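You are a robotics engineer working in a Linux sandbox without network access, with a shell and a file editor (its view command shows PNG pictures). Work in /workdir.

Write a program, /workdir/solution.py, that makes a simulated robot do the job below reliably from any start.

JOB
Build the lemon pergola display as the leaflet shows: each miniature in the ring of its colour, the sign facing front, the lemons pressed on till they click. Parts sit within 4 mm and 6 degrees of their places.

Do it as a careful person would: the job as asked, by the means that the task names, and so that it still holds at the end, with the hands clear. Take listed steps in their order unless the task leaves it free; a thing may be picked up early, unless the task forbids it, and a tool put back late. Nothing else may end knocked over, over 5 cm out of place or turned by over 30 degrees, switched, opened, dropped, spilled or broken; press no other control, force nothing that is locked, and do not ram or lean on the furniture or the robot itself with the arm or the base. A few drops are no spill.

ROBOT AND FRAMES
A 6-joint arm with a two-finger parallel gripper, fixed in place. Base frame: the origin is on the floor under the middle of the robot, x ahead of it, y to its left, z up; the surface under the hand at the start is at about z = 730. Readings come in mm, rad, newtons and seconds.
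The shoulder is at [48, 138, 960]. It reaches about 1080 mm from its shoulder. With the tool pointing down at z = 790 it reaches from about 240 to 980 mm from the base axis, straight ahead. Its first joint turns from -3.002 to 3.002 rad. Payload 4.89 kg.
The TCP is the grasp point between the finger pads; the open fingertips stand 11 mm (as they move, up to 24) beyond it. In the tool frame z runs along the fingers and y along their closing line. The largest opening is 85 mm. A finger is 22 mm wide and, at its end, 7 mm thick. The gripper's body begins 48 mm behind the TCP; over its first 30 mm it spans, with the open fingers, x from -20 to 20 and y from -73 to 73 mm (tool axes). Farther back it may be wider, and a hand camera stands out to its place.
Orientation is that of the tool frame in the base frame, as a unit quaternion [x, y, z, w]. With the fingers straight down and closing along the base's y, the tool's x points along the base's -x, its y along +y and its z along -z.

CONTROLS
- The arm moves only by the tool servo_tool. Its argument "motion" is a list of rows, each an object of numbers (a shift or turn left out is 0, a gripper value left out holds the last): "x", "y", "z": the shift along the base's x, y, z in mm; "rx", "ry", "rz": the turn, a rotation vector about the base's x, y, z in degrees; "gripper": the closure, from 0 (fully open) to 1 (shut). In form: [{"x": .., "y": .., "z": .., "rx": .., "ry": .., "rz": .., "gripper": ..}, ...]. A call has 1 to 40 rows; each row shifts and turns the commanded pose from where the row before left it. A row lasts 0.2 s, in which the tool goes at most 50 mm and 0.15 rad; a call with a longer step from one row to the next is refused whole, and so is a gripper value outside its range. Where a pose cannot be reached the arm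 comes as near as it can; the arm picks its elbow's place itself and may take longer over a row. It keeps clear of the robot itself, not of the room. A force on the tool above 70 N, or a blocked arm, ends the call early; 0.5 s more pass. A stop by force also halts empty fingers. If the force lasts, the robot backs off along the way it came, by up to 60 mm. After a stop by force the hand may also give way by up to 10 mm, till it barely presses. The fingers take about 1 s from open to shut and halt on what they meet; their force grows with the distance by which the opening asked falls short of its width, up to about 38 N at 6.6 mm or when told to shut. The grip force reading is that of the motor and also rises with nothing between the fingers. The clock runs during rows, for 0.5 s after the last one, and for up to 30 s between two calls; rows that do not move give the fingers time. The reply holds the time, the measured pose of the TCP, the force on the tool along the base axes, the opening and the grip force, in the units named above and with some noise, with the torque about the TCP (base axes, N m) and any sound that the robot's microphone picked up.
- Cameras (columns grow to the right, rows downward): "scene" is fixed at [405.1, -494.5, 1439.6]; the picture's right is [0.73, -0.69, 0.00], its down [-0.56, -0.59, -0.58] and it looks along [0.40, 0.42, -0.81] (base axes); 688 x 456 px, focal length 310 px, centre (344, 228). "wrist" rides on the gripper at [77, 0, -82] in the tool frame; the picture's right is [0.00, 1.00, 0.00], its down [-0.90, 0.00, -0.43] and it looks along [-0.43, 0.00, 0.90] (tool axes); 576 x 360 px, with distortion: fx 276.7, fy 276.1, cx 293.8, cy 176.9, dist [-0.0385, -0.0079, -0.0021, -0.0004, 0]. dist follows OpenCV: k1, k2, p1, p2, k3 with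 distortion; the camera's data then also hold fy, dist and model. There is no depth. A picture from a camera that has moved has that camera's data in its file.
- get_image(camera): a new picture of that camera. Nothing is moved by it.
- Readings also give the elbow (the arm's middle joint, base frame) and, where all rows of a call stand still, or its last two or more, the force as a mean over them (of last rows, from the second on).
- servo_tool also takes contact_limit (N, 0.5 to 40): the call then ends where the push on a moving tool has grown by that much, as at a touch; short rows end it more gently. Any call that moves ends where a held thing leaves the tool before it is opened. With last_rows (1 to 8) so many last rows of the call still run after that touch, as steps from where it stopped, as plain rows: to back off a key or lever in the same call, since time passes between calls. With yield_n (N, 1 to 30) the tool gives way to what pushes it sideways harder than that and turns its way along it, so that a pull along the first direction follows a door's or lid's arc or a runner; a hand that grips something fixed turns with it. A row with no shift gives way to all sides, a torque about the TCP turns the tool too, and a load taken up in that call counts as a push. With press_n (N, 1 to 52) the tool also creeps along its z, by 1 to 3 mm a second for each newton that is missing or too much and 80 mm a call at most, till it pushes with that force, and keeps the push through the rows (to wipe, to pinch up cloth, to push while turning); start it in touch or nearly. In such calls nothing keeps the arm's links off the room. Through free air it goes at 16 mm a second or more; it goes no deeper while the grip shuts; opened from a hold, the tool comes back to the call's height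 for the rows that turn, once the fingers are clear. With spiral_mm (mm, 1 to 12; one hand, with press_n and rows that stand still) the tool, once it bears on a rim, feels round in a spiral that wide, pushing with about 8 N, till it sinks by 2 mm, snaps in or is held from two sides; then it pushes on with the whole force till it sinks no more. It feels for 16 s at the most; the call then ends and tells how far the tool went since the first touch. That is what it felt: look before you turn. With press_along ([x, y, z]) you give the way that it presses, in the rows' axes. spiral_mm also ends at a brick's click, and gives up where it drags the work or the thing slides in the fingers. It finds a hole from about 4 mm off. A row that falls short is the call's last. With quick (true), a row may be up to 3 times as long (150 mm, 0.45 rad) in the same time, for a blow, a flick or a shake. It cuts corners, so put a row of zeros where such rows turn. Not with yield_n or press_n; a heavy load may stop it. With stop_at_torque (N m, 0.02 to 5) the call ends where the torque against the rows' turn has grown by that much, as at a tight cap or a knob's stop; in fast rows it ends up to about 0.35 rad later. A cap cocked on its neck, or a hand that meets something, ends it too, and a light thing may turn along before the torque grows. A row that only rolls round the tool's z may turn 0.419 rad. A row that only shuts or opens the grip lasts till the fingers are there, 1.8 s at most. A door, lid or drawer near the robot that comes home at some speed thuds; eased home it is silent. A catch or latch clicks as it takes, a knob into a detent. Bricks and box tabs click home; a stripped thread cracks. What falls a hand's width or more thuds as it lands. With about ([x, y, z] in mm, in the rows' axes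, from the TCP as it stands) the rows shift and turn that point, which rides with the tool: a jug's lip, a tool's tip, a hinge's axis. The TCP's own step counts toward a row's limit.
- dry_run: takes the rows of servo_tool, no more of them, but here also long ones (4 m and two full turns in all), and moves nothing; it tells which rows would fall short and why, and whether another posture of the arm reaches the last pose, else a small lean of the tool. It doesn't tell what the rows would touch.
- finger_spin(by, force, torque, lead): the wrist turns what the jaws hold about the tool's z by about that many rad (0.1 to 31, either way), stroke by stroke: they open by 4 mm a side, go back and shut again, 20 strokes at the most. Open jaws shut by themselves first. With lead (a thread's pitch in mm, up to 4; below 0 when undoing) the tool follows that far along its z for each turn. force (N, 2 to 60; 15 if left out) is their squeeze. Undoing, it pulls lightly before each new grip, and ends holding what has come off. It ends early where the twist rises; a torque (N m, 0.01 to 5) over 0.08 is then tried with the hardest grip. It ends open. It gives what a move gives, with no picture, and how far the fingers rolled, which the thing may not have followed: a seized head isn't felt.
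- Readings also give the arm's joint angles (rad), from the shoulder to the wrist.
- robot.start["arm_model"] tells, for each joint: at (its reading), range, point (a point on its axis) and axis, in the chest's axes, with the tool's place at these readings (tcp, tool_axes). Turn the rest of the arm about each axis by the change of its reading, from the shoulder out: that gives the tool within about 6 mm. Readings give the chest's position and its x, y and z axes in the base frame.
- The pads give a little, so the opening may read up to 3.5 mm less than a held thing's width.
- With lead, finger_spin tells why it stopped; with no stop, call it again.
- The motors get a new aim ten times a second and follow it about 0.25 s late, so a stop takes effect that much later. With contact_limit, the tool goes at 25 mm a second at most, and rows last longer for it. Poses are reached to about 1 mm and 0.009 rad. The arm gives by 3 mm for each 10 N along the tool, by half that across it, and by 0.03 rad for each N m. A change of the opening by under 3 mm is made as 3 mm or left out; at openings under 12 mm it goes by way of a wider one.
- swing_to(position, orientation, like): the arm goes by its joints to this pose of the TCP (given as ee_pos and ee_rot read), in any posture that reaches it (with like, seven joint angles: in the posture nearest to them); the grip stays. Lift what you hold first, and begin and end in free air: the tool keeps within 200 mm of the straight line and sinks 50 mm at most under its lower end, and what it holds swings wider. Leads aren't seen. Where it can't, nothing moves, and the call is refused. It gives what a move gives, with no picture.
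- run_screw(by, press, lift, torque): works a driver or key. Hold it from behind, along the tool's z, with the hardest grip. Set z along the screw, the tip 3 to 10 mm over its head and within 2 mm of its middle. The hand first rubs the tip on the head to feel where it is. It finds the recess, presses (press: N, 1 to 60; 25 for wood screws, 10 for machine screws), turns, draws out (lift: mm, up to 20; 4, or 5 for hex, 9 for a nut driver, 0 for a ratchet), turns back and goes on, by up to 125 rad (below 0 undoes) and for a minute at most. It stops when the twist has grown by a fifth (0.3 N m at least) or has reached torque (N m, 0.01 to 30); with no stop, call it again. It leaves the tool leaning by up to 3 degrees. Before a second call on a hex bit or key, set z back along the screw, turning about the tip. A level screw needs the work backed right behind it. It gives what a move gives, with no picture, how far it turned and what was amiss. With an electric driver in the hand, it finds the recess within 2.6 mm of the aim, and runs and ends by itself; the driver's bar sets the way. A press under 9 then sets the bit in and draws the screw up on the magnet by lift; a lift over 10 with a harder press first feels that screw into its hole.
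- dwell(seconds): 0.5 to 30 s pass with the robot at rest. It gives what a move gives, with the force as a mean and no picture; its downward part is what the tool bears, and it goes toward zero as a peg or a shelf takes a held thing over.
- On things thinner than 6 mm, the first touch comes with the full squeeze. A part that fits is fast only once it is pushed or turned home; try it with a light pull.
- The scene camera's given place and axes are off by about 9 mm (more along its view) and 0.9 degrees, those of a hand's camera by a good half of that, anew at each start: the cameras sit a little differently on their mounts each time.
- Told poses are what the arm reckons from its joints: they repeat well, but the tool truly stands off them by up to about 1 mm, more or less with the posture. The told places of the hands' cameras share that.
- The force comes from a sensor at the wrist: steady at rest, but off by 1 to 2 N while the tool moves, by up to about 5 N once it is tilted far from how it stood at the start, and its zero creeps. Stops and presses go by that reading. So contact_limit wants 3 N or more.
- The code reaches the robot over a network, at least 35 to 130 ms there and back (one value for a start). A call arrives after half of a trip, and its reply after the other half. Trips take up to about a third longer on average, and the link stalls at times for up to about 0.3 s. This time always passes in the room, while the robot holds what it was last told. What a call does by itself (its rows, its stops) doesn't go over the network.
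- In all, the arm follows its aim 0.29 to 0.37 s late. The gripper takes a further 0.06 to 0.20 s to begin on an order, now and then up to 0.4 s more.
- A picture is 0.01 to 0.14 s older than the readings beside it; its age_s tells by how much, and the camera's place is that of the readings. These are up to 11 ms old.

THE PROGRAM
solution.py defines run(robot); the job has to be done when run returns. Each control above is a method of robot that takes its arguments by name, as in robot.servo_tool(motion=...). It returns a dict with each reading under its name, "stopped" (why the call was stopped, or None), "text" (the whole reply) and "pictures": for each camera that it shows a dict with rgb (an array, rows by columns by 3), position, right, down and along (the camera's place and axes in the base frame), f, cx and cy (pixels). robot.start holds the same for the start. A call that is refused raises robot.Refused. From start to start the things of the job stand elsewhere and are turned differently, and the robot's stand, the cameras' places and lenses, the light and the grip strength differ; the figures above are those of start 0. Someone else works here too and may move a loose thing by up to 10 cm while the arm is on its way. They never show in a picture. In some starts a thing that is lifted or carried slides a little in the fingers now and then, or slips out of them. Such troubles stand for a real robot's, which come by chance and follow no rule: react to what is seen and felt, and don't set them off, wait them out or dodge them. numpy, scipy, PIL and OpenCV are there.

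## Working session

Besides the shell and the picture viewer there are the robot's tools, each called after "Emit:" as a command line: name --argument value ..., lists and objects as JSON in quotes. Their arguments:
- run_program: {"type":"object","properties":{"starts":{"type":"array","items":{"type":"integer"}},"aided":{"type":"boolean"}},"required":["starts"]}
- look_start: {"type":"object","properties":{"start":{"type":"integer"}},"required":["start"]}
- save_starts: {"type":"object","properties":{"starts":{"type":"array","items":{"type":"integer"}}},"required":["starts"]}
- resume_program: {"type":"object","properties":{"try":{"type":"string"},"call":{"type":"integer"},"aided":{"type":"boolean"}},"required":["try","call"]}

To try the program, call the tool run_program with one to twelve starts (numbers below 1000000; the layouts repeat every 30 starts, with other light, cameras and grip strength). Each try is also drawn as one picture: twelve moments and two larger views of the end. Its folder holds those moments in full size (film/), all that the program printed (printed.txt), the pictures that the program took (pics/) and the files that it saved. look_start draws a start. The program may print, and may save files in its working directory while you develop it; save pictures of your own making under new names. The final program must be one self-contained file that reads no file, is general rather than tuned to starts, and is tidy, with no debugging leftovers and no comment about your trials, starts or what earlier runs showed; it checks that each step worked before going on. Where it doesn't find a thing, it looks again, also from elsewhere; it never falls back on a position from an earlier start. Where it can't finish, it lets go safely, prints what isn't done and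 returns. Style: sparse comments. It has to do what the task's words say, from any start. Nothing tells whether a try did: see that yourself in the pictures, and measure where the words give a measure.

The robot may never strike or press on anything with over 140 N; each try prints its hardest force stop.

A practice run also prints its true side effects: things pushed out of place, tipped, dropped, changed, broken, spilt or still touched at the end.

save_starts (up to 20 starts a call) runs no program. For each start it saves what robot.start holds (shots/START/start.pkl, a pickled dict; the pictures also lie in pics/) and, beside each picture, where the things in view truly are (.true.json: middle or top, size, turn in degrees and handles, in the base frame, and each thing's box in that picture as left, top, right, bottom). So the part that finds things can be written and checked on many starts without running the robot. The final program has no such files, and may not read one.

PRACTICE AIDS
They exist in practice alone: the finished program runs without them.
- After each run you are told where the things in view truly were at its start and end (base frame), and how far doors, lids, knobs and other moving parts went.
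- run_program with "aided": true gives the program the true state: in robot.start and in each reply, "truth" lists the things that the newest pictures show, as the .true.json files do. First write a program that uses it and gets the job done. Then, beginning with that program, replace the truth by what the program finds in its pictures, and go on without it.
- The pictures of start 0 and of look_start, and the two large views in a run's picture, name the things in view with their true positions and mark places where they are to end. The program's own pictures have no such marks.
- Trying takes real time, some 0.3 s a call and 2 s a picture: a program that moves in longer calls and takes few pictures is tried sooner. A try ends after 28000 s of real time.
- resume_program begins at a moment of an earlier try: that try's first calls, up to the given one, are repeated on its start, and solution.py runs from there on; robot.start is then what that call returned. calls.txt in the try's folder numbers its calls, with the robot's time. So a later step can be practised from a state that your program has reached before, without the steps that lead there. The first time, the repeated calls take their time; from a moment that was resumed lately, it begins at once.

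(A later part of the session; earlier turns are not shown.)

View /workdir/tmp/a.png

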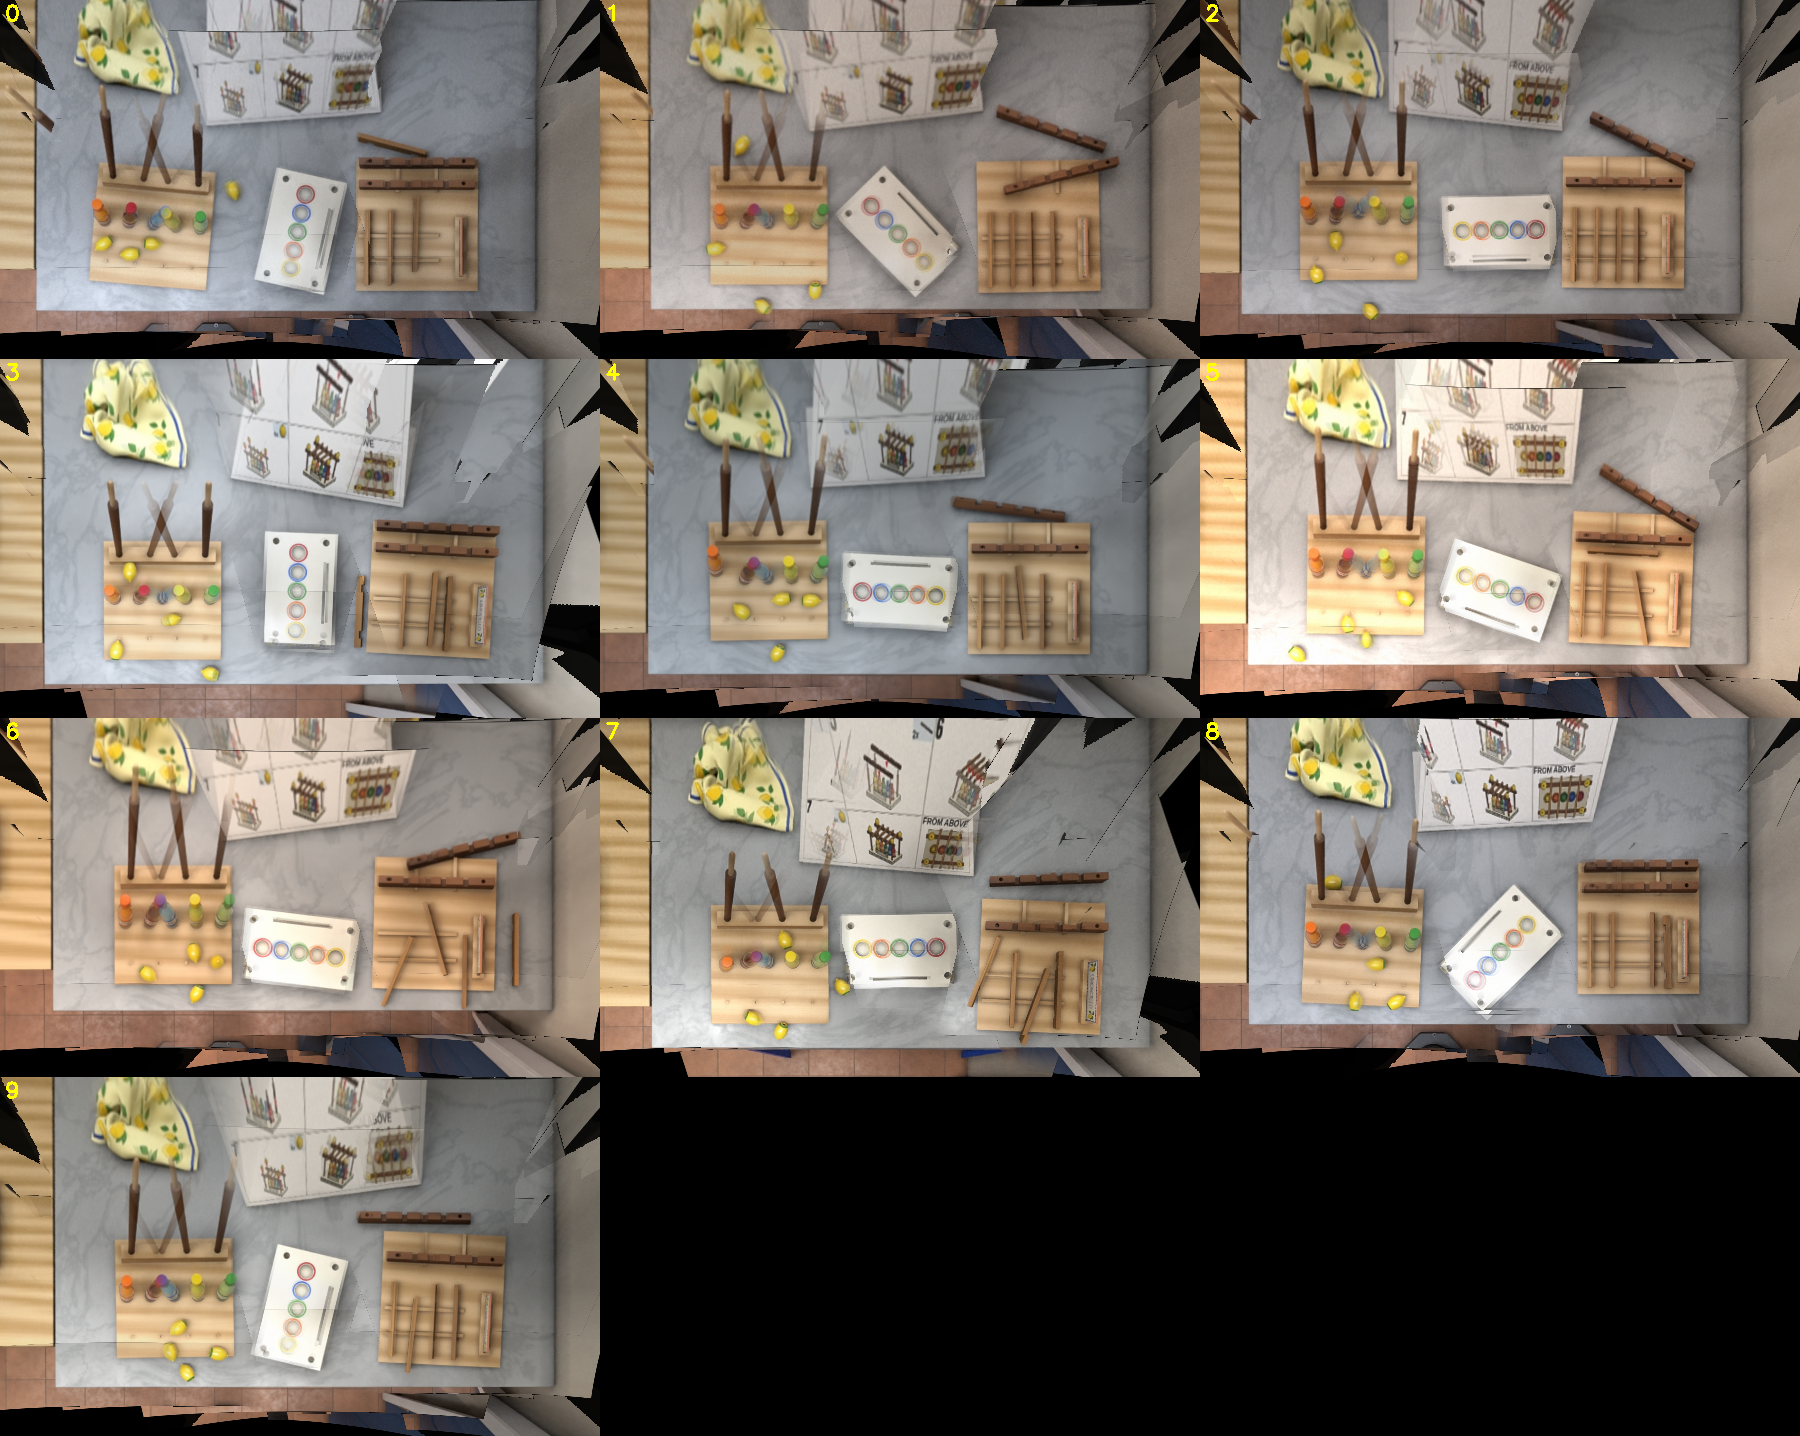

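```bash
cd /workdir; ls; ls runs; wc -l src/*.py; cat src/a_base.py src/b_shapes.py
```

```text
cal0.py
dev.py
dev0.py
ex.py
exlib.py
lib.py
m1.py
m2.py
pics
runs
shots
solution.py
src
start0
t1.py
t2.py
t3.py
tmp
tools.py
002_start1
003_start0
004_start0
005_start0
006_start0
006_start1
006_start2
006_start3
006_start4
006_start5
006_start6
006_start7
006_start8
006_start9
  136 src/a_base.py
  134 src/b_shapes.py
  209 src/c_view.py
   47 src/d_find.py
  135 src/e_arm.py
  661 total
"""Builds the lemon pergola display: miniatures, sign, posts, beams, rafters, lemons.

Parts are found by fitting their outlines to the hand camera's pictures. Lengths are in mm,
angles in degrees unless they are joint angles, and poses are 4 x 4 matrices.
"""
import itertools
from functools import lru_cache

import cv2
import numpy as np
from scipy import ndimage
from scipy.optimize import least_squares, linear_sum_assignment
from scipy.spatial.transform import Rotation

X, Y, Z = np.eye(3)
inv, norm = np.linalg.inv, np.linalg.norm


class Trouble(Exception):
    """A step did not work out."""


# ---------------------------------------------------------------- geometry

def shift(x=0.0, y=0.0, z=0.0):
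    T = np.eye(4)
    T[:3, 3] = x, y, z
    return T


def twist(v):
    T = shift(*v[:3])
    T[:3, :3] = cv2.Rodrigues(np.array(v[3:6], float))[0]
    return T


def turn(axis, degrees):
    return twist(np.r_[0, 0, 0, np.radians(degrees) * np.asarray(axis)])


def rotvec(T):
    return Rotation.from_matrix(T[:3, :3]).as_rotvec()


def placed(T, point):
    T = T.copy()
    T[:3, 3] = point
    return T


def apply(T, points):
    return np.asarray(points, float) @ T[:3, :3].T + T[:3, 3]


def unit(v):
    return v / np.maximum(norm(v, axis=-1, keepdims=True), 1e-9)


def heading(v):
    return np.degrees(np.arctan2(v[1], v[0]))


def angle(a, b):
    return np.degrees(np.arccos(np.clip(unit(a) @ unit(b), -1, 1)))


def swing(a, b):
    """The smallest turn that takes direction a to b."""
    return turn(unit(np.cross(a, b)), angle(a, b))


def downward(yaw=0.0, pitch=0.0):
    """The tool pointing down, its camera looking towards yaw, its fingers pitched that way."""
    return turn(Z, yaw) @ turn(Y, 180 - pitch)


def box(x0, x1, y0, y1, z0, z1):
    return shift((x0 + x1) / 2, (y0 + y1) / 2, (z0 + z1) / 2), np.abs([x1 - x0, y1 - y0, z1 - z0]) / 2


def moved(T, boxes):
    return [(T @ B, half) for B, half in boxes]


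def local(boxes, points):
    frames = np.array([B for B, _ in boxes])
    return (points[None] - frames[:, None, :3, 3]) @ frames[:, :3, :3], np.array([h for _, h in boxes])[:, None]


def distances(boxes, points):
    """Signed distance of each point from the nearest box."""
    if not boxes:
        return np.full(len(points), np.inf)
    inside, half = local(boxes, points)
    out = np.abs(inside) - half
    return (norm(np.maximum(out, 0), axis=2) + np.minimum(out.max(2), 0)).min(0)


def hidden(boxes, points, eye, grow=0.0):
    """Which points a box hides from the eye."""
    if not boxes:
        return np.zeros(len(points), bool)
    inside, half = local(boxes, np.vstack([points, eye]))
    start, ray = inside[:, :-1], inside[:, -1:] - inside[:, :-1] + 1e-9
    a, b = (-half - grow - start) / ray, (half + grow - start) / ray
    return (np.maximum(np.minimum(a, b).max(2), 0) < np.minimum(np.maximum(a, b).min(2), 1)).any(0)


def skin(boxes, step):
    """Points all over the faces of the boxes."""
    clouds = []
    for B, half in boxes:
        grid = np.stack(np.meshgrid(*[np.linspace(-h, h, int(2 * h / step) + 2) for h in half]), -1).reshape(-1, 3)
        clouds.append(apply(B, grid[(np.abs(grid) > half - 1e-6).any(1)]))
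    return np.vstack(clouds)


def line(a, b, step=5.0):
    a, b = np.array(a, float), np.array(b, float)
    n = max(2, int(norm(b - a) / step))
    return a + np.linspace(0, 1, n + 2)[1:-1, None] * (b - a), np.tile(unit(b - a), (n, 1))


def circle(x, y, z, r, n):
    a = np.arange(n) * 2 * np.pi / n
    return np.c_[x + r * np.cos(a), y + r * np.sin(a), z + 0 * a], np.c_[-np.sin(a), np.cos(a), 0 * a]


def loop(corners, step=5.0):
    return [line(a, b, step) for a, b in zip(corners, corners[1:] + corners[:1])]


def joined(edges):
    return np.vstack([e[0] for e in edges]), np.vstack([e[1] for e in edges])


# ---------------------------------------------------------------- the kit

class Block:
    """A part with flat faces: boxes for its body, and its edges as points with tangents."""

    def __init__(self, name, boxes, edges):
        self.name, self.boxes = name, boxes
        self.points, self.tangents = joined(edges)
        self.skin = skin(boxes, 7)

    def outline(self, eye):
        seen = ~hidden(self.boxes, self.points, eye, -0.05)
        return self.points[seen], self.tangents[seen]


class Turned:
    """A part that is round about its z: its profile as (z, radius), and the heights of its rims."""

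    def __init__(self, name, profile, flanks, rims, boxes):
        self.name, self.boxes, self.flanks = name, boxes, np.array(flanks, float)
        self.z, self.r = np.array(profile, float).T
        self.rims = joined([circle(0, 0, z, r, n) for z, r, n in rims])
        self.skin = np.vstack([circle(0, 0, z, self.radius(z), 12)[0]
                               for z in np.linspace(self.z[0], self.z[-1], int(np.ptp(self.z) / 6) + 2)])

    def radius(self, z):
        return np.interp(z, self.z, self.r, left=0, right=0)

    def outline(self, eye):
        z = self.flanks
        r, slope = self.radius(z), self.radius(z + 0.5) - self.radius(z - 0.5)
        cosine = (r - slope * (z - eye[2])) / max(norm(eye[:2]), 1e-6)
        z, r, slope, cosine = (np.tile(v[np.abs(cosine) < 0.97], 2) for v in (z, r, slope, cosine))
        a = np.arctan2(eye[1], eye[0]) + np.arccos(cosine) * np.repeat([1, -1], len(z) // 2)
        flank = np.c_[r * np.cos(a), r * np.sin(a), z]
        along = unit(np.cross(np.c_[np.cos(a), np.sin(a), -slope], eye - flank))
        points, tangents = joined([(flank, along), self.rims])
        ray = points[:, None] + np.geomspace(1, 90, 20)[:, None] * unit(eye - points)[:, None]
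        seen = (np.hypot(ray[..., 0], ray[..., 1]) > self.radius(ray[..., 2]) - 0.15).all(1)
        return points[seen], tangents[seen]


def notched_bar(name, length, width, height, notches, gap, depth, side, extra=()):
    """A bar along x with notches in its top (side 1) or its bottom (side -1)."""
    x, y, top = length / 2, width / 2, side * height / 2
    floor = top - side * depth
    cuts = [-x] + [n + s * gap / 2 for n in notches for s in (-1, 1)] + [x]
    boxes = [box(-x, x, -y, y, -top, floor)]
    edges = loop([(-x, -y, -top), (x, -y, -top), (x, y, -top), (-x, y, -top)]) + list(extra)
    for a, b in zip(cuts[::2], cuts[1::2]):
        boxes.append(box(a, b, -y, y, -top, top))
        edges += loop([(a, -y, top), (b, -y, top), (b, y, top), (a, y, top)], 4)
    for s in (-y, y):
        edges += [line((e, s, -top), (e, s, top), 4) for e in (-x, x)]
        for a, b in zip(cuts[1:-1:2], cuts[2::2]):
            edges += [line((a, s, top), (a, s, floor)), line((a, s, floor), (b, s, floor)),
                      line((b, s, floor), (b, s, top))]
    bar = Block(name, boxes, edges)
    bar.size = np.array([length, width, height])
    return bar


PLINTH_HEIGHT, TRAY_HEIGHT = 28.0, 8.0
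RINGS = [(x, 5.0) for x in (-86, -43, 0, 43, 86)]
HOLES = [(x, y) for y in (-55.0, 55.0) for x in (-110.0, 110.0)]
NOTCHES = (-72.0, -24.0, 24.0, 72.0)
SLOT_Y = -60.0

# The plinth's frame lies in the middle of its top; its front is towards -y.
PLINTH = Block("plinth", [box(-130, 130, -80, 80, -PLINTH_HEIGHT, 0)],
               loop([(-130.1, -80.1, 0), (130.1, -80.1, 0), (130.1, 80.1, 0), (-130.1, 80.1, 0)], 9)
               + loop([(-65.7, -63, 0), (65.7, -63, 0), (65.7, -57, 0), (-65.7, -57, 0)], 7)
               + [circle(x, y, 0, 20.6, 24) for x, y in RINGS] + [circle(x, y, 0, 7.15, 16) for x, y in HOLES])
BEAM = notched_bar("beam", 269.6, 15.6, 15.6, NOTCHES, 11.0, 6.0, 1,
                   [circle(x, 0, z, 4.1, 10) for x in (-110, 110) for z in (-7.8, 7.8)])
RAFTER = notched_bar("rafter", 169.6, 9.7, 15.6, (-55, 55), 17.0, 6.0, -1)
# The sign stands on its frame's origin; its face is towards -y.
SIGN = Block("sign", [box(-65, 65, -2.6, 2.6, 0, 42)],
             loop([(-65, -2.6, 42), (65, -2.6, 42), (65, 2.6, 42), (-65, 2.6, 42)], 4)
             + [line((x, y, 12), (x, y, 42), 4) for x in (-65, 65) for y in (-2.6, 2.6)])
BOTTLE = Turned("miniature",
                [(0, 14.9), (15.9, 14.9), (16, 15.2), (49, 15.2), (49.1, 14.9), (60, 14.5), (68, 13), (76, 9.7),
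                 (81, 7.6), (88.4, 7.5), (88.5, 8.85), (102, 8.85)],
                list(range(18, 48, 3)) + list(range(90, 102, 2)),
                [(16, 15.2, 28), (22.5, 15.2, 28), (42.5, 15.2, 28), (49, 15.2, 28), (88.5, 8.85, 20), (102, 8.85, 24)],
                [box(-14, 14, -14, 14, 0, 74), box(-8.8, 8.8, -8.8, 8.8, 74, 102)])
POST = Turned("post", [(0, 6.75), (156, 6.75), (156.1, 3.7), (184, 3.7), (186, 2.2)],
              list(range(3, 155, 5)) + list(range(159, 184, 3)),
              [(0, 6.75, 20), (156, 6.75, 24), (186, 2.2, 8)],
              [box(-6.7, 6.7, -6.7, 6.7, 0, 156), box(-3.7, 3.7, -3.7, 3.7, 156, 186)])
# A lemon's frame lies in the mouth of its socket.
LEMON = Turned("lemon",
               [(0, 7.7), (3, 10), (8, 12.5), (14, 14.3), (20, 14.9), (26, 14), (32, 11.2), (37, 7.3), (40, 3.5),
                (41, 2.7), (43.3, 2.2), (44.2, 0.8)],
               np.arange(1.5, 43, 1.5), [(0, 7.7, 24), (3, 10, 28), (0, 4, 12)],
               [box(-13.5, 13.5, -13.5, 13.5, 5, 33), box(-7, 7, -7, 7, 0, 42)])


# ---------------------------------------------------------------- the hand

CAMERA_AT = np.array([77.0, 0.0, -82.0])


def fingertip(opening):
    """How far the fingertips stand beyond the TCP."""
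    return np.sqrt(56.8 ** 2 - (opening / 2 - 5.4) ** 2) - 32.0


@lru_cache(maxsize=None)
def hand_boxes(opening):
    """The fingers' pads and links, then the body and its camera, in the tool frame."""
    def link(a, b, half_x, half_y):
        a, b = np.r_[0, a], np.r_[0, b]
        return shift(*(a + b) / 2) @ swing(Z, b - a), np.array([half_x, half_y, norm(b - a) / 2 + 2])

    y, tip = opening / 2, fingertip(opening)
    bend = np.arcsin(37.1 / 56.8) - np.arcsin((y - 5.4) / 56.8) - 0.13
    knuckle = (30.6 + 31.8 * np.cos(bend), -83.4 + 31.8 * np.sin(bend))
    outer, inner = (y + 25.2, tip - 51.4), (y + 7.3, tip - 44.9)
    finger = [box(-11, 11, y, y + 7, tip - 38, tip), box(-8, 8, y + 5, y + 13, tip - 45, tip - 17),
              link((y + 12, tip - 38), outer, 13.5, 7), link(outer, knuckle, 13.5, 7),
              link(inner, (12.7, -76.9), 19.5, 6.5), link(knuckle, (30.6, -83.4), 12, 7)]
    body = [box(-20, 20, -25, 25, -78, -48), box(-36, 36, -38, 38, -190, -72), box(-58, -30, -18, 18, -145, -100),
            box(30, 85, -8, 8, -130, -100),
            (shift(*CAMERA_AT) @ turn(Y, -25.5) @ shift(z=-17), np.array([18.0, 18.0, 18.0]))]
    return finger + moved(turn(Z, 180), finger) + body


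@lru_cache(maxsize=None)
def hand_skin(opening):
    boxes = hand_boxes(opening)
    return np.vstack([skin([boxes[0], boxes[6]], 6), skin(boxes[1:6] + boxes[7:], 14)])
```

```bash
cd /workdir; cat src/c_view.py src/d_find.py
```

```text
# ---------------------------------------------------------------- pictures

class View:
    """A picture of the hand camera, with the tool's pose and the opening when it was taken."""

    def __init__(self, picture, tool, opening, mount):
        self.rgb = picture["rgb"]
        axes = np.array([picture["right"], picture["down"], picture["along"]]).T
        self.told = placed(twist(np.r_[0, 0, 0, Rotation.from_matrix(axes).as_rotvec()]), picture["position"])
        self.tool, self.opening = tool, opening
        self.focal = np.array([picture["f"], picture.get("fy", picture["f"])])
        self.centre = np.array([picture["cx"], picture["cy"]]) - 0.5
        self.dist = np.array(picture.get("dist", np.zeros(5)), float)
        self.size = np.array(self.rgb.shape[1::-1])
        self.fingers = moved(tool, hand_boxes(round(opening))[:12])
        self.smooth = cv2.GaussianBlur(self.rgb.astype(np.float32), (0, 0), 0.7)
        self.smooth *= 128 / max(np.median(self.smooth), 40)
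        self.set_mount(mount)

    def set_mount(self, mount):
        self.pose = self.told @ mount
        self.eye = self.pose[:3, 3]

    def project(self, points):
        c = (points - self.eye) @ self.pose[:3, :3]
        depth = np.maximum(c[..., 2], 1.0)
        x, y = c[..., 0] / depth, c[..., 1] / depth
        r = np.minimum(x * x + y * y, 2.5)
        k1, k2, p1, p2, k3 = self.dist
        gain = 1 + r * (k1 + r * (k2 + r * k3))
        bent = np.stack([x * gain + 2 * p1 * x * y + p2 * (r + 2 * x * x),
                         y * gain + 2 * p2 * x * y + p1 * (r + 2 * y * y)], -1)
        return bent * self.focal + self.centre

    def rays(self, pixels):
        flat = (np.asarray(pixels, float).reshape(-1, 1, 2) - self.centre) / self.focal
        return np.c_[cv2.undistortPoints(flat, np.eye(3), self.dist)[:, 0], np.ones(len(flat))] @ self.pose[:3, :3].T

    def on_plane(self, pixels, z):
        rays = self.rays(pixels)
        return self.eye + rays * ((z - self.eye[2]) / np.minimum(rays[:, 2], -0.05))[:, None]

    def inside(self, pixels, margin=4):
        return ((pixels > margin) & (pixels < self.size - 1 - margin)).all(-1)

    def sees(self, points, blockers=()):
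        return self.inside(self.project(points)) & ~hidden(self.fingers + list(blockers), points, self.eye, 1.0)

    def free(self):
        """1 where the picture shows the room, 0 where it shows the fingers."""
        mask = np.ones(self.size[::-1], np.float32)
        for finger in self.fingers:
            corners = np.clip(self.project(skin([(finger[0], finger[1] + 1)], 999)), -2000, 2000)
            cv2.fillConvexPoly(mask, cv2.convexHull(corners.astype(np.int32)), 0)
        return mask

    def normals(self, points, tangents):
        pixels = self.project(points)
        along = unit(self.project(points + 0.2 * tangents) - pixels)
        return pixels, np.stack([-along[..., 1], along[..., 0]], -1)

    def contrast(self, pixels, normals, reach):
        """The colour gradient across the outline, in steps of half a pixel along the normals."""
        steps = np.arange(-reach - 1, reach + 1.1, 0.5)
        across = pixels[:, None] + steps[:, None] * normals[:, None]
        along = normals[:, None, ::-1] * [1, -1]
        colours = sum(sample(self.smooth, across + s * along, cv2.INTER_CUBIC) for s in (-1, 0, 1)) / 3
        return steps[1:-1], norm(colours[:, 2:] - colours[:, :-2], axis=2)

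    def edges(self, points, tangents, reach):
        """The picture's edge next to each outline point: pixel, normal and weight."""
        pixels, normals = self.normals(points, tangents)
        steps, g = self.contrast(pixels, normals, reach)
        peaks = (g[:, 1:-1] >= g[:, :-2]) & (g[:, 1:-1] > g[:, 2:])
        merit = peaks * np.sqrt(g[:, 1:-1]) * np.exp(-0.7 * (steps[1:-1] / reach) ** 2)
        rows, best = np.arange(len(points)), merit.argmax(1) + 1
        a, b, c = g[rows, best - 1], g[rows, best], g[rows, best + 1]
        offset = steps[best] + np.clip(0.25 * (a - c) / np.minimum(a - 2 * b + c, -1e-6), -0.5, 0.5)
        return pixels + offset[:, None] * normals, normals, peaks.any(1) * b ** 2 / (b ** 2 + 100)


def sample(image, pixels, how=cv2.INTER_LINEAR):
    pixels = np.clip(pixels, -9, 9999).astype(np.float32)
    return cv2.remap(image, pixels[..., 0], pixels[..., 1], how)


def outline_in(view, shape, T, blockers=()):
    """The outline points of a shape at T that the view shows, in the shape's frame."""
    points, tangents = shape.outline(apply(inv(T), view.eye))
    if not len(points):
        return points, tangents
    ray = unit(apply(inv(T), view.eye) - points)
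    seen = view.sees(apply(T, points), blockers) & (np.abs((ray * tangents).sum(1)) < 0.97)
    return points[seen], tangents[seen]


def calibrate(views, T, mount):
    """The camera's true seat on its mount and the plinth's pose, from views of the plinth."""
    x = np.r_[mount[:3, 3], rotvec(mount), T[:3, 3], np.radians(heading(T[:, 0]))]

    def unpack(x):
        for view in views:
            view.set_mount(twist(x[:6]))
        return twist(np.r_[x[6:9], 0, 0, x[9]])

    def misfit(x):
        T = unpack(x)
        errors = [((view.project(apply(T, points)) - pixels) * normals).sum(1) * weights
                  for view, points, pixels, normals, weights in matches]
        return np.concatenate(errors + [x[:3] / 8, x[3:6] / 0.015])

    unpack(x)
    own = [fit(PLINTH, T, [view], (8, 8, 8, 0.02, 0.02, 0.05), scan=12)[0] for view in views]
    for reach in (2, 1.5, 1.5):
        matches = []
        for view, S in zip(views, own):
            points, tangents = outline_in(view, PLINTH, S)
            matches.append((view, points, *view.edges(apply(S, points), tangents @ S[:3, :3].T, reach)))
        if reach == 2:
            x = least_squares(misfit, x, loss="soft_l1", x_scale="jac").x
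        x = least_squares(misfit, x, loss="cauchy", f_scale=0.3, x_scale="jac").x
        own = [unpack(x)] * len(views)
    return twist(x[:6]), own[0]


def support(shape, T, views, blockers=()):
    """The share of the visible outline that lies on an edge of the pictures, and its number of points."""
    hits = []
    for view, S in zip(views, poses_in(views, T)):
        points, tangents = outline_in(view, shape, S, blockers)
        if len(points):
            pixels, normals = view.normals(apply(S, points), tangents @ S[:3, :3].T)
            found, _, weights = view.edges(apply(S, points), tangents @ S[:3, :3].T, 2)
            hits.append(weights * np.exp(-((found - pixels) ** 2).sum(1) / 1.5))
    hits = np.concatenate(hits + [np.zeros(0)])
    return hits.sum() / (len(hits) + 3), len(hits)


def poses_in(views, T):
    return [T] * len(views)


def motion_of(view, points, centre, normals):
    """How far each point's picture moves along its normal for a small shift and turn about the centre."""
    pixels = view.project(points)
    by_shift = np.stack([((view.project(points + 0.1 * e) - pixels) * normals).sum(1) for e in (X, Y, Z)], 1) / 0.1
    return np.c_[by_shift, np.cross(points - centre, by_shift)]


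def fit(shape, T, views, slack, scan=0.0, blockers=(), frame=None):
    """Moves a shape from T onto the pictures' edges; gives the pose and its support.

    slack is the doubt in T as three shifts and three turns (rad) in the given frame, by default
    the base's axes at the shape's origin. With scan, so many mm around T are searched first.
    """
    F = shift(*T[:3, 3]) if frame is None else frame
    axes, slack = F[:3, :3], np.maximum(slack, 1e-5)
    to_base = np.kron(np.eye(2), axes)
    state = np.zeros(6)

    def pose():
        return F @ twist(state) @ inv(F) @ T

    def outlines():
        S = pose()
        for view in views:
            points, tangents = outline_in(view, shape, S, blockers)
            if len(points):
                yield view, apply(S, points), tangents @ S[:3, :3].T

    if scan:
        steps, tables = [], []
        for view, points, tangents in outlines():
            pixels, normals = view.normals(points, tangents)
            steps.append(motion_of(view, points, F[:3, 3], normals) @ to_base)
            g = view.contrast(pixels, normals, 40)[1]
            g = ndimage.maximum_filter1d(g / (g + 15), 3, axis=1)
            tables.append(g - ndimage.uniform_filter1d(g, 21, axis=1))
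        if steps:
            steps, tables = np.vstack(steps), np.vstack(tables)
            rows, rng = np.arange(len(steps)), np.random.default_rng(0)
            spread = slack * scan / slack[:3].max()
            pool = np.zeros((1, 6))
            for width, count in ((1, 4000), (0.3, 1500), (0.1, 800)):
                trials = pool[rng.integers(len(pool), size=count)] + rng.uniform(-1, 1, (count, 6)) * spread * width
                pool = np.vstack([pool, trials])
                cells = np.clip(np.rint(2 * pool @ steps.T + 81), 0, tables.shape[1] - 1).astype(int)
                merit = tables[rows, cells].mean(1) - 0.002 * ((pool / spread) ** 2).sum(1)
                pool = pool[np.argsort(-merit)[:12]]
            state = pool[0]
    for reach in (3, 2.5, 2, 1.5, 1.5):
        rows, errors, weights = [], [], []
        for view, points, tangents in outlines():
            found, normals, weight = view.edges(points, tangents, reach)
            rows.append(motion_of(view, points, apply(F, state[:3]), normals) @ to_base)
            errors.append(((found - view.project(points)) * normals).sum(1))
            weights.append(weight)
        if not rows:
            return T, 0.0
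        J, errors, weights = np.vstack(rows), np.concatenate(errors), np.concatenate(weights)
        step = np.zeros(6)
        for _ in range(4):
            w = weights / (1 + ((errors - J @ step) / (reach / 3)) ** 2)
            step = np.linalg.solve(J.T @ (w[:, None] * J) + np.diag(slack ** -2.0),
                                   J.T @ (w * errors) - state / slack ** 2)
        state = state + step
    return pose(), support(shape, pose(), views, blockers)[0]


# ---------------------------------------------------------------- finding things

class Ground:
    """A grid over a rectangle of the table, on which pictures are laid out flat."""

    def __init__(self, low, high, step):
        self.step = step
        self.xy = np.stack(np.meshgrid(*[np.arange(a, b, step) for a, b in zip(low, high)], indexing="ij"), -1)

    def flat(self, view, image, z):
        return sample(image, view.project(np.dstack([self.xy, np.full(self.xy.shape[:2], z)])))

    def disc(self, outer, inner=-1.0):
        n = int(outer / self.step) + 1
        r = np.hypot(*np.mgrid[-n:n + 1, -n:n + 1]) * self.step
        kernel = ((r <= outer) & (r > inner)).astype(np.float32)
        return kernel / kernel.sum()

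    def peaks(self, merit, apart, count, least):
        tops = np.argwhere((merit == ndimage.maximum_filter(merit, int(2 * apart / self.step) + 1)) & (merit > least))
        return [self.xy[tuple(t)] for t in sorted(tops, key=lambda t: -merit[tuple(t)])[:count]]


def find_plinth(view, z):
    """The plinth's pose in one view, from its row of rings, its holes and its slot."""
    ground = Ground(view.eye[:2] - [350, 600], view.eye[:2] + [600, 600], 2.0)
    pale = ground.flat(view, view.smooth.min(2), z)
    shown = cv2.erode(ground.flat(view, view.free(), z), np.ones((9, 9)))

    def darker(inner, outer):
        return np.clip(cv2.filter2D(pale, -1, outer) / (cv2.filter2D(pale, -1, inner) + 5) - 1, -0.3, 0.6) * shown

    ring = np.minimum(darker(ground.disc(20.6, 16), ground.disc(27, 22)), darker(ground.disc(20.6, 16), ground.disc(12)))
    spot = darker(ground.disc(5), ground.disc(14, 9))
    ring, spot = cv2.dilate(ring, np.ones((3, 3))), cv2.dilate(spot, np.ones((5, 5)))
    marks = [(ring, p, 2) for p in RINGS] + [(spot, p, 1) for p in HOLES]
    marks += [(spot, (x, SLOT_Y), 1) for x in (-50, -25, 0, 25, 50)]
    best = (-np.inf, None)
    for yaw in range(0, 360, 3):
        R = turn(Z, yaw)
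        merit = sum(weight * np.roll(image, -np.rint(R[:2, :2] @ p / ground.step).astype(int), (0, 1))
                    for image, p, weight in marks)
        if merit.max() > best[0]:
            best = merit.max(), shift(*ground.xy[np.unravel_index(merit.argmax(), merit.shape)], z) @ R
    return fit(PLINTH, best[1], [view], (6, 6, 6, 0.01, 0.01, 0.05), scan=8)
```

```bash
cd /workdir; cat src/e_arm.py; cat dev.py tools.py; cat t3.py; cat ex.py
```

```text
# ---------------------------------------------------------------- the arm

class Kinematics:
    """The six joints of the arm, in the posture that it starts in: elbow up, wrist not flipped."""

    def __init__(self, start):
        model = start["arm_model"]
        real = [0, 1, 3, 4, 5, 6]
        points = np.array(model["point"])[real] + start["chest position"]
        axes = np.array(model["axis"])[real]
        self.limits = np.array(model["range"])[real]
        self.base = points[0]
        self.upper, self.fore = (norm(np.cross(points[k + 1] - points[k], axes[1])) for k in (1, 2))
        self.aside = (points[4] - points[0]) @ axes[1]
        self.wrist = (points[4] - points[5]) @ axes[4]
        self.hand = (np.array(model["tcp"]) + start["chest position"] - points[4]) @ axes[5]

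    def solve(self, T):
        """The joint angles for a tool pose, or None."""
        x, z = T[:3, 0], T[:3, 2]
        centre = T[:3, 3] - self.hand * z - self.base
        if norm(centre[:2]) < self.aside + 60:
            return None
        pan = np.arctan2(centre[1], centre[0]) - np.arcsin(self.aside / norm(centre[:2]))
        out, left = np.array([np.cos(pan), np.sin(pan), 0]), np.array([-np.sin(pan), np.cos(pan), 0])
        back = unit(np.cross(left, z))
        joint = centre + self.wrist * back
        r, h = joint @ out, joint[2]
        cosine = (r * r + h * h - self.upper ** 2 - self.fore ** 2) / (2 * self.upper * self.fore)
        if abs(cosine) > 1:
            return None
        elbow = np.arccos(cosine)
        lift = np.arctan2(r, h) - np.arctan2(self.fore * np.sin(elbow), self.upper + self.fore * cosine)
        nod = lift + elbow + np.pi / 2 - (np.arctan2(-back @ out, -back[2]) + np.pi / 2) % (2 * np.pi) + np.pi / 2
        q = np.array([pan, lift, elbow, nod, np.arccos(np.clip(left @ z, -1, 1)),
                      np.arctan2(np.cross(back, x) @ z, back @ x)])
        spare = np.minimum(q - self.limits[:, 0], self.limits[:, 1] - q)
        return q if (spare > [0.1, 0.1, 0.2, 0.1, 0.05, 0.06]).all() and q[4] > 0.22 else None

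    def chain(self, q):
        """The elbow, the three joints of the wrist and the tool's pose."""
        out, left = np.array([np.cos(q[0]), np.sin(q[0]), 0]), np.array([-np.sin(q[0]), np.cos(q[0]), 0])

        def along(a):
            return np.sin(a) * out + np.cos(a) * Z

        elbow = self.base + self.upper * along(q[1])
        first = elbow + self.fore * along(q[1] + q[2])
        back = -along(q[1] + q[2] - q[3] + np.pi / 2)
        second = first + self.aside * left
        third = second - self.wrist * back
        z = np.cos(q[4]) * left + np.sin(q[4]) * np.cross(back, left)
        x = np.cos(q[5]) * back + np.sin(q[5]) * np.cross(z, back)
        T = shift(*third + self.hand * z)
        T[:3, :3] = np.c_[x, np.cross(z, x), z]
        return elbow, first, second, third, T

    def spheres(self, q):
        """Centres and radii of spheres that cover the forearm and the wrist."""
        elbow, first, second, third, T = self.chain(q)
        z = T[:3, 2]
        links = [(elbow, first, 50, 9), (first - 0.25 * (second - first), second, 52, 5),
                 (second - 0.2 * (third - second), third, 48, 4), (third - 25 * z, third + 80 * z, 45, 4)]
        return (np.vstack([np.linspace(a, b, n) for a, b, _, n in links]),
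                np.concatenate([np.full(n, r) for _, _, r, n in links]))


class Arm:
    """Moves the tool and keeps the last readings and the commanded pose."""

    def __init__(self, robot):
        self.robot = robot
        self.kin = Kinematics(robot.start)
        self.mount = np.eye(4)
        self.note(robot.start)
        self.aim = self.pose.copy()

    def note(self, reply):
        self.reply = reply
        self.pose = placed(twist(np.r_[0, 0, 0, Rotation.from_quat(reply["ee_rot"]).as_rotvec()]), reply["ee_pos"])
        self.opening = reply["gripper_width"]

    def path(self, start, goal, step=45.0):
        """Poses along the straight line to the goal, turning the way that the joints allow."""
        a, b = self.kin.solve(start), self.kin.solve(goal)
        way = goal[:3, 3] - start[:3, 3]
        spin = rotvec(goal @ inv(start))
        by_joints = a is not None and b is not None and (norm(spin) > 0.6 or abs(b[5] - a[5]) > 2)
        n = int(norm(way) / step + 0.999) or 1
        while True:
            poses = []
            for t in np.arange(1, n) / n:
                R = self.kin.chain(a + t * (b - a))[4] if by_joints else twist(np.r_[0, 0, 0, t * spin]) @ start
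                poses.append(placed(R, start[:3, 3] + t * way))
            poses.append(goal)
            widest = max(norm(rotvec(q @ inv(p))) for p, q in zip([start] + poses, poses))
            if widest < 0.145 or n > 150:
                return poses
            n = max(n + 1, int(n * widest / 0.145))

    def send(self, poses, opening=None, **options):
        """Runs through the poses; tells whether the tool got to the last one unstopped."""
        for k in range(0, len(poses), 40):
            rows, last = [], self.aim
            for T in poses[k:k + 40]:
                step = np.r_[T[:3, 3] - last[:3, 3], np.degrees(rotvec(T @ inv(last)))]
                rows.append(dict(zip(("x", "y", "z", "rx", "ry", "rz"), step.tolist())))
                last = T
            if opening is not None:
                rows[0]["gripper"] = float(np.clip(1 - opening / 85, 0, 1))
            self.note(self.robot.servo_tool(motion=rows, **options))
            self.aim = last
            if self.reply["stopped"] or norm(self.pose[:3, 3] - last[:3, 3]) > 12:
                self.aim = self.pose.copy()
                return False
        return True

    def go(self, goal, step=45.0, opening=None, **options):
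        return self.send(self.path(self.aim, goal, step), opening, **options)

    def grip(self, opening):
        self.note(self.robot.servo_tool(motion=[{"gripper": float(np.clip(1 - opening / 85, 0, 1))}]))

    def look(self):
        picture = self.robot.get_image(camera="wrist")["pictures"]["wrist"]
        return View(picture, self.pose, self.opening, self.mount)


def camera_pose(target, distance, yaw, lean):
    """The tool pose whose camera looks at the target from that far, leaning from the vertical towards yaw."""
    R = downward(yaw, lean - 25.5)
    sight = apply(turn(Z, yaw) @ turn(Y, -lean), -Z)
    return placed(R, np.asarray(target) - distance * sight - apply(R, CAMERA_AT))


import glob,pickle,json,time
from tools import montage,load
LIB=''.join(open(f).read() for f in sorted(glob.glob('/workdir/src/[a-y]_*.py')))
open('/workdir/lib.py','w').write(LIB)
from lib import *
np.set_printoptions(suppress=True,precision=2,linewidth=200)
def oldviews(run,mount):
    out=[]
    for s in pickle.load(open(f'/workdir/runs/{run}/shots.pkl','rb')):
        if 'wrist' not in s['pictures']: continue
        r=s['state'];T=placed(twist(np.r_[0,0,0,Rotation.from_quat(r['ee_rot']).as_rotvec()]),r['ee_pos'])
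        out.append(View(s['pictures']['wrist'],T,r['gripper_width'],mount))
    return out
def draw(view,items=(),k=2,mask=False,blockers=(),gamma=1):
    im=cv2.resize((255*(view.rgb/255.)**gamma).astype(np.uint8),None,fx=k,fy=k,interpolation=cv2.INTER_CUBIC)
    if mask:
        m=cv2.resize(view.free(),None,fx=k,fy=k)>.5
        im[m!=ndimage.binary_erosion(m,border_value=1)]=(255,0,255)
    cols=[(0,255,0),(255,0,255),(0,255,255),(255,0,0),(0,0,255),(255,255,0)]
    for i,(sh,T) in enumerate(items):
        P,_=outline_in(view,sh,T,blockers)
        for u in view.project(apply(T,P)): cv2.circle(im,tuple(int(round(c*16)) for c in (u+.5)*k-.5),12 if k<3 else 18,cols[i%6],-1,cv2.LINE_AA,4)
    return im
def crop(view,items,pt,size=100,k=4,**kw):
    im=draw(view,items,k,**kw);u=((view.project(np.array(pt,float))+.5)*k).astype(int);s=size*k//2
    im=np.pad(im,((s+400,s+400),(s+400,s+400),(0,0)));u=np.clip(u,-400,[576*k+400,360*k+400])+400
    return im[u[1]:u[1]+2*s,u[0]:u[0]+2*s]
def survey(s,run='006'):
    S=pickle.load(open(f'/workdir/runs/{run}_start{s}/shots.pkl','rb'))
    M,P=pickle.load(open(f'/workdir/runs/{run}_start{s}/cal.pkl','rb'))
    vs=oldviews(f'{run}_start{s}',M)
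    truth={}
    for x in S:
        for t in x.get('truth',[]): truth[(t['name'],tuple(t['centre']))]=t
    return vs,P,list(truth.values())
def rect(v,T,w,h,res,step=10,gamma=.8):
    x,y=np.meshgrid(np.arange(-w,w,res),np.arange(h,-h,-res))
    im=sample(v.rgb,v.project(apply(T,np.stack([x,y,0*x],-1))),cv2.INTER_CUBIC);im=(255*(im/255.)**gamma).astype(np.uint8);o=im.copy()
    for x in np.arange(-(w//step)*step,w,step): cv2.line(o,(int(round((x+w)/res)),0),(int(round((x+w)/res)),im.shape[0]),(255,0,255) if x%(5*step)==0 else (0,255,255),1)
    for y in np.arange(-(h//step)*step,h,step): cv2.line(o,(0,int(round((h-y)/res))),(im.shape[1],int(round((h-y)/res))),(255,0,255) if y%(5*step)==0 else (0,255,255),1)
    return cv2.addWeighted(im,.7,o,.3,0)
import pickle,cv2,numpy as np,json,glob
def load(s): return pickle.load(open(f'/workdir/shots/{s}/start.pkl','rb'))
def montage(ims,cols,path,scale=1):
    h=max(i.shape[0] for i in ims);w=max(i.shape[1] for i in ims)
    rows=(len(ims)+cols-1)//cols
    M=np.zeros((rows*h,cols*w,3),np.uint8)
    for k,i in enumerate(ims):
        M[(k//cols)*h:(k//cols)*h+i.shape[0],(k%cols)*w:(k%cols)*w+i.shape[1]]=i
    if scale!=1: M=cv2.resize(M,None,fx=scale,fy=scale,interpolation=cv2.INTER_CUBIC if scale>1 else cv2.INTER_AREA)
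    cv2.imwrite(path,M[:,:,::-1])
from dev import *
M=np.load('tmp/M0.npy');a=oldviews('005_start0',M);b=oldviews('003_start0',M)
R=turn(Z,-90)
montage([rect(a[6],shift(640,-411,738)@R,170,170,.55),rect(a[6],shift(640,-411,746)@R,170,170,.55),rect(a[5],shift(640,225,738)@turn(Z,-95),170,170,.55),rect(a[5],shift(640,225,757)@turn(Z,-95),170,170,.55)],3,'tmp/a.png')
def hsv(c): return cv2.cvtColor(np.float32(c).reshape(1,1,3),cv2.COLOR_RGB2HSV)[0,0]
for s in range(10):
    vs,P,tr=survey(s)
    w=np.median(sample(vs[1].rgb,vs[1].project(apply(P,np.array([[[x,y,0] for x in range(-80,81,10) for y in (-35,45,60)]]))))[0],0)
    out=f'{s} W{w.astype(int)}'
    for name,dz in(('berry',51),('melon',51),('lemon d',51),('pist',51),('anis',51),('post',0),('beam',8),('rafter',8)):
        t=[t for t in tr if name in t['name'] and t['tilt']==0][0];p=np.array(t['centre'])+[0,0,dz]
        cs=[sample(v.rgb,v.project(p[None,None]))[0,0] for v in vs[5:] if v.sees(p[None])[0]]
        h=hsv(np.median(cs,0)/w);out+=f' {name[:3]} {h[0]:.0f}/{h[1]:.2f}/{h[2]:.2f}'
    print(out)
def run(robot):
    import pickle
    arm=Arm(robot);shots=[]
    def look(T,tag):
        if arm.kin.solve(T) is None: print('no ik',tag);return
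        if not arm.go(T): print('stopped',tag,arm.reply['stopped'])
        r=robot.get_image(camera='wrist');r['state']=arm.reply;r['tag']=tag;shots.append(r)
        return View(r['pictures']['wrist'],arm.pose,arm.opening,arm.mount)
    v=look(camera_pose((690,-60,730),450,0,20),'over')
    P,s=find_plinth(v,758);c=P[:3,3]
    vs=[look(camera_pose(c,d,y,l),'cal') for d,y,l in((230,0,8),(260,0,45),(220,-75,20),(220,75,20))]
    vs=[x for x in vs if x]
    arm.mount,P=calibrate(vs,P,np.eye(4));c=P[:3,3]*[1,1,0]+[0,0,730]
    print(s,arm.mount[:3,3].round(2),np.degrees(rotvec(arm.mount)).round(2),P[:3,3].round(2),heading(P[:,0]),[round(support(PLINTH,P,[x])[0],2) for x in vs])
    arm.go(placed(downward(),(c[0]-60,c[1],1000)))
    for dx,dy,d,yaw,lean in[(-10,-240,330,0,15),(-10,-380,330,0,15),(140,-380,350,0,28),(140,-240,350,0,28),(40,-340,330,-70,28),(220,0,400,0,35),(140,240,400,0,30),(140,420,400,0,30),(-30,420,350,0,15),(-30,240,350,0,15)]:
        look(camera_pose(c+[dx,dy,0],d,yaw,lean),'survey')
    pickle.dump(shots,open('shots.pkl','wb'));pickle.dump((arm.mount,P),open('cal.pkl','wb'))
```

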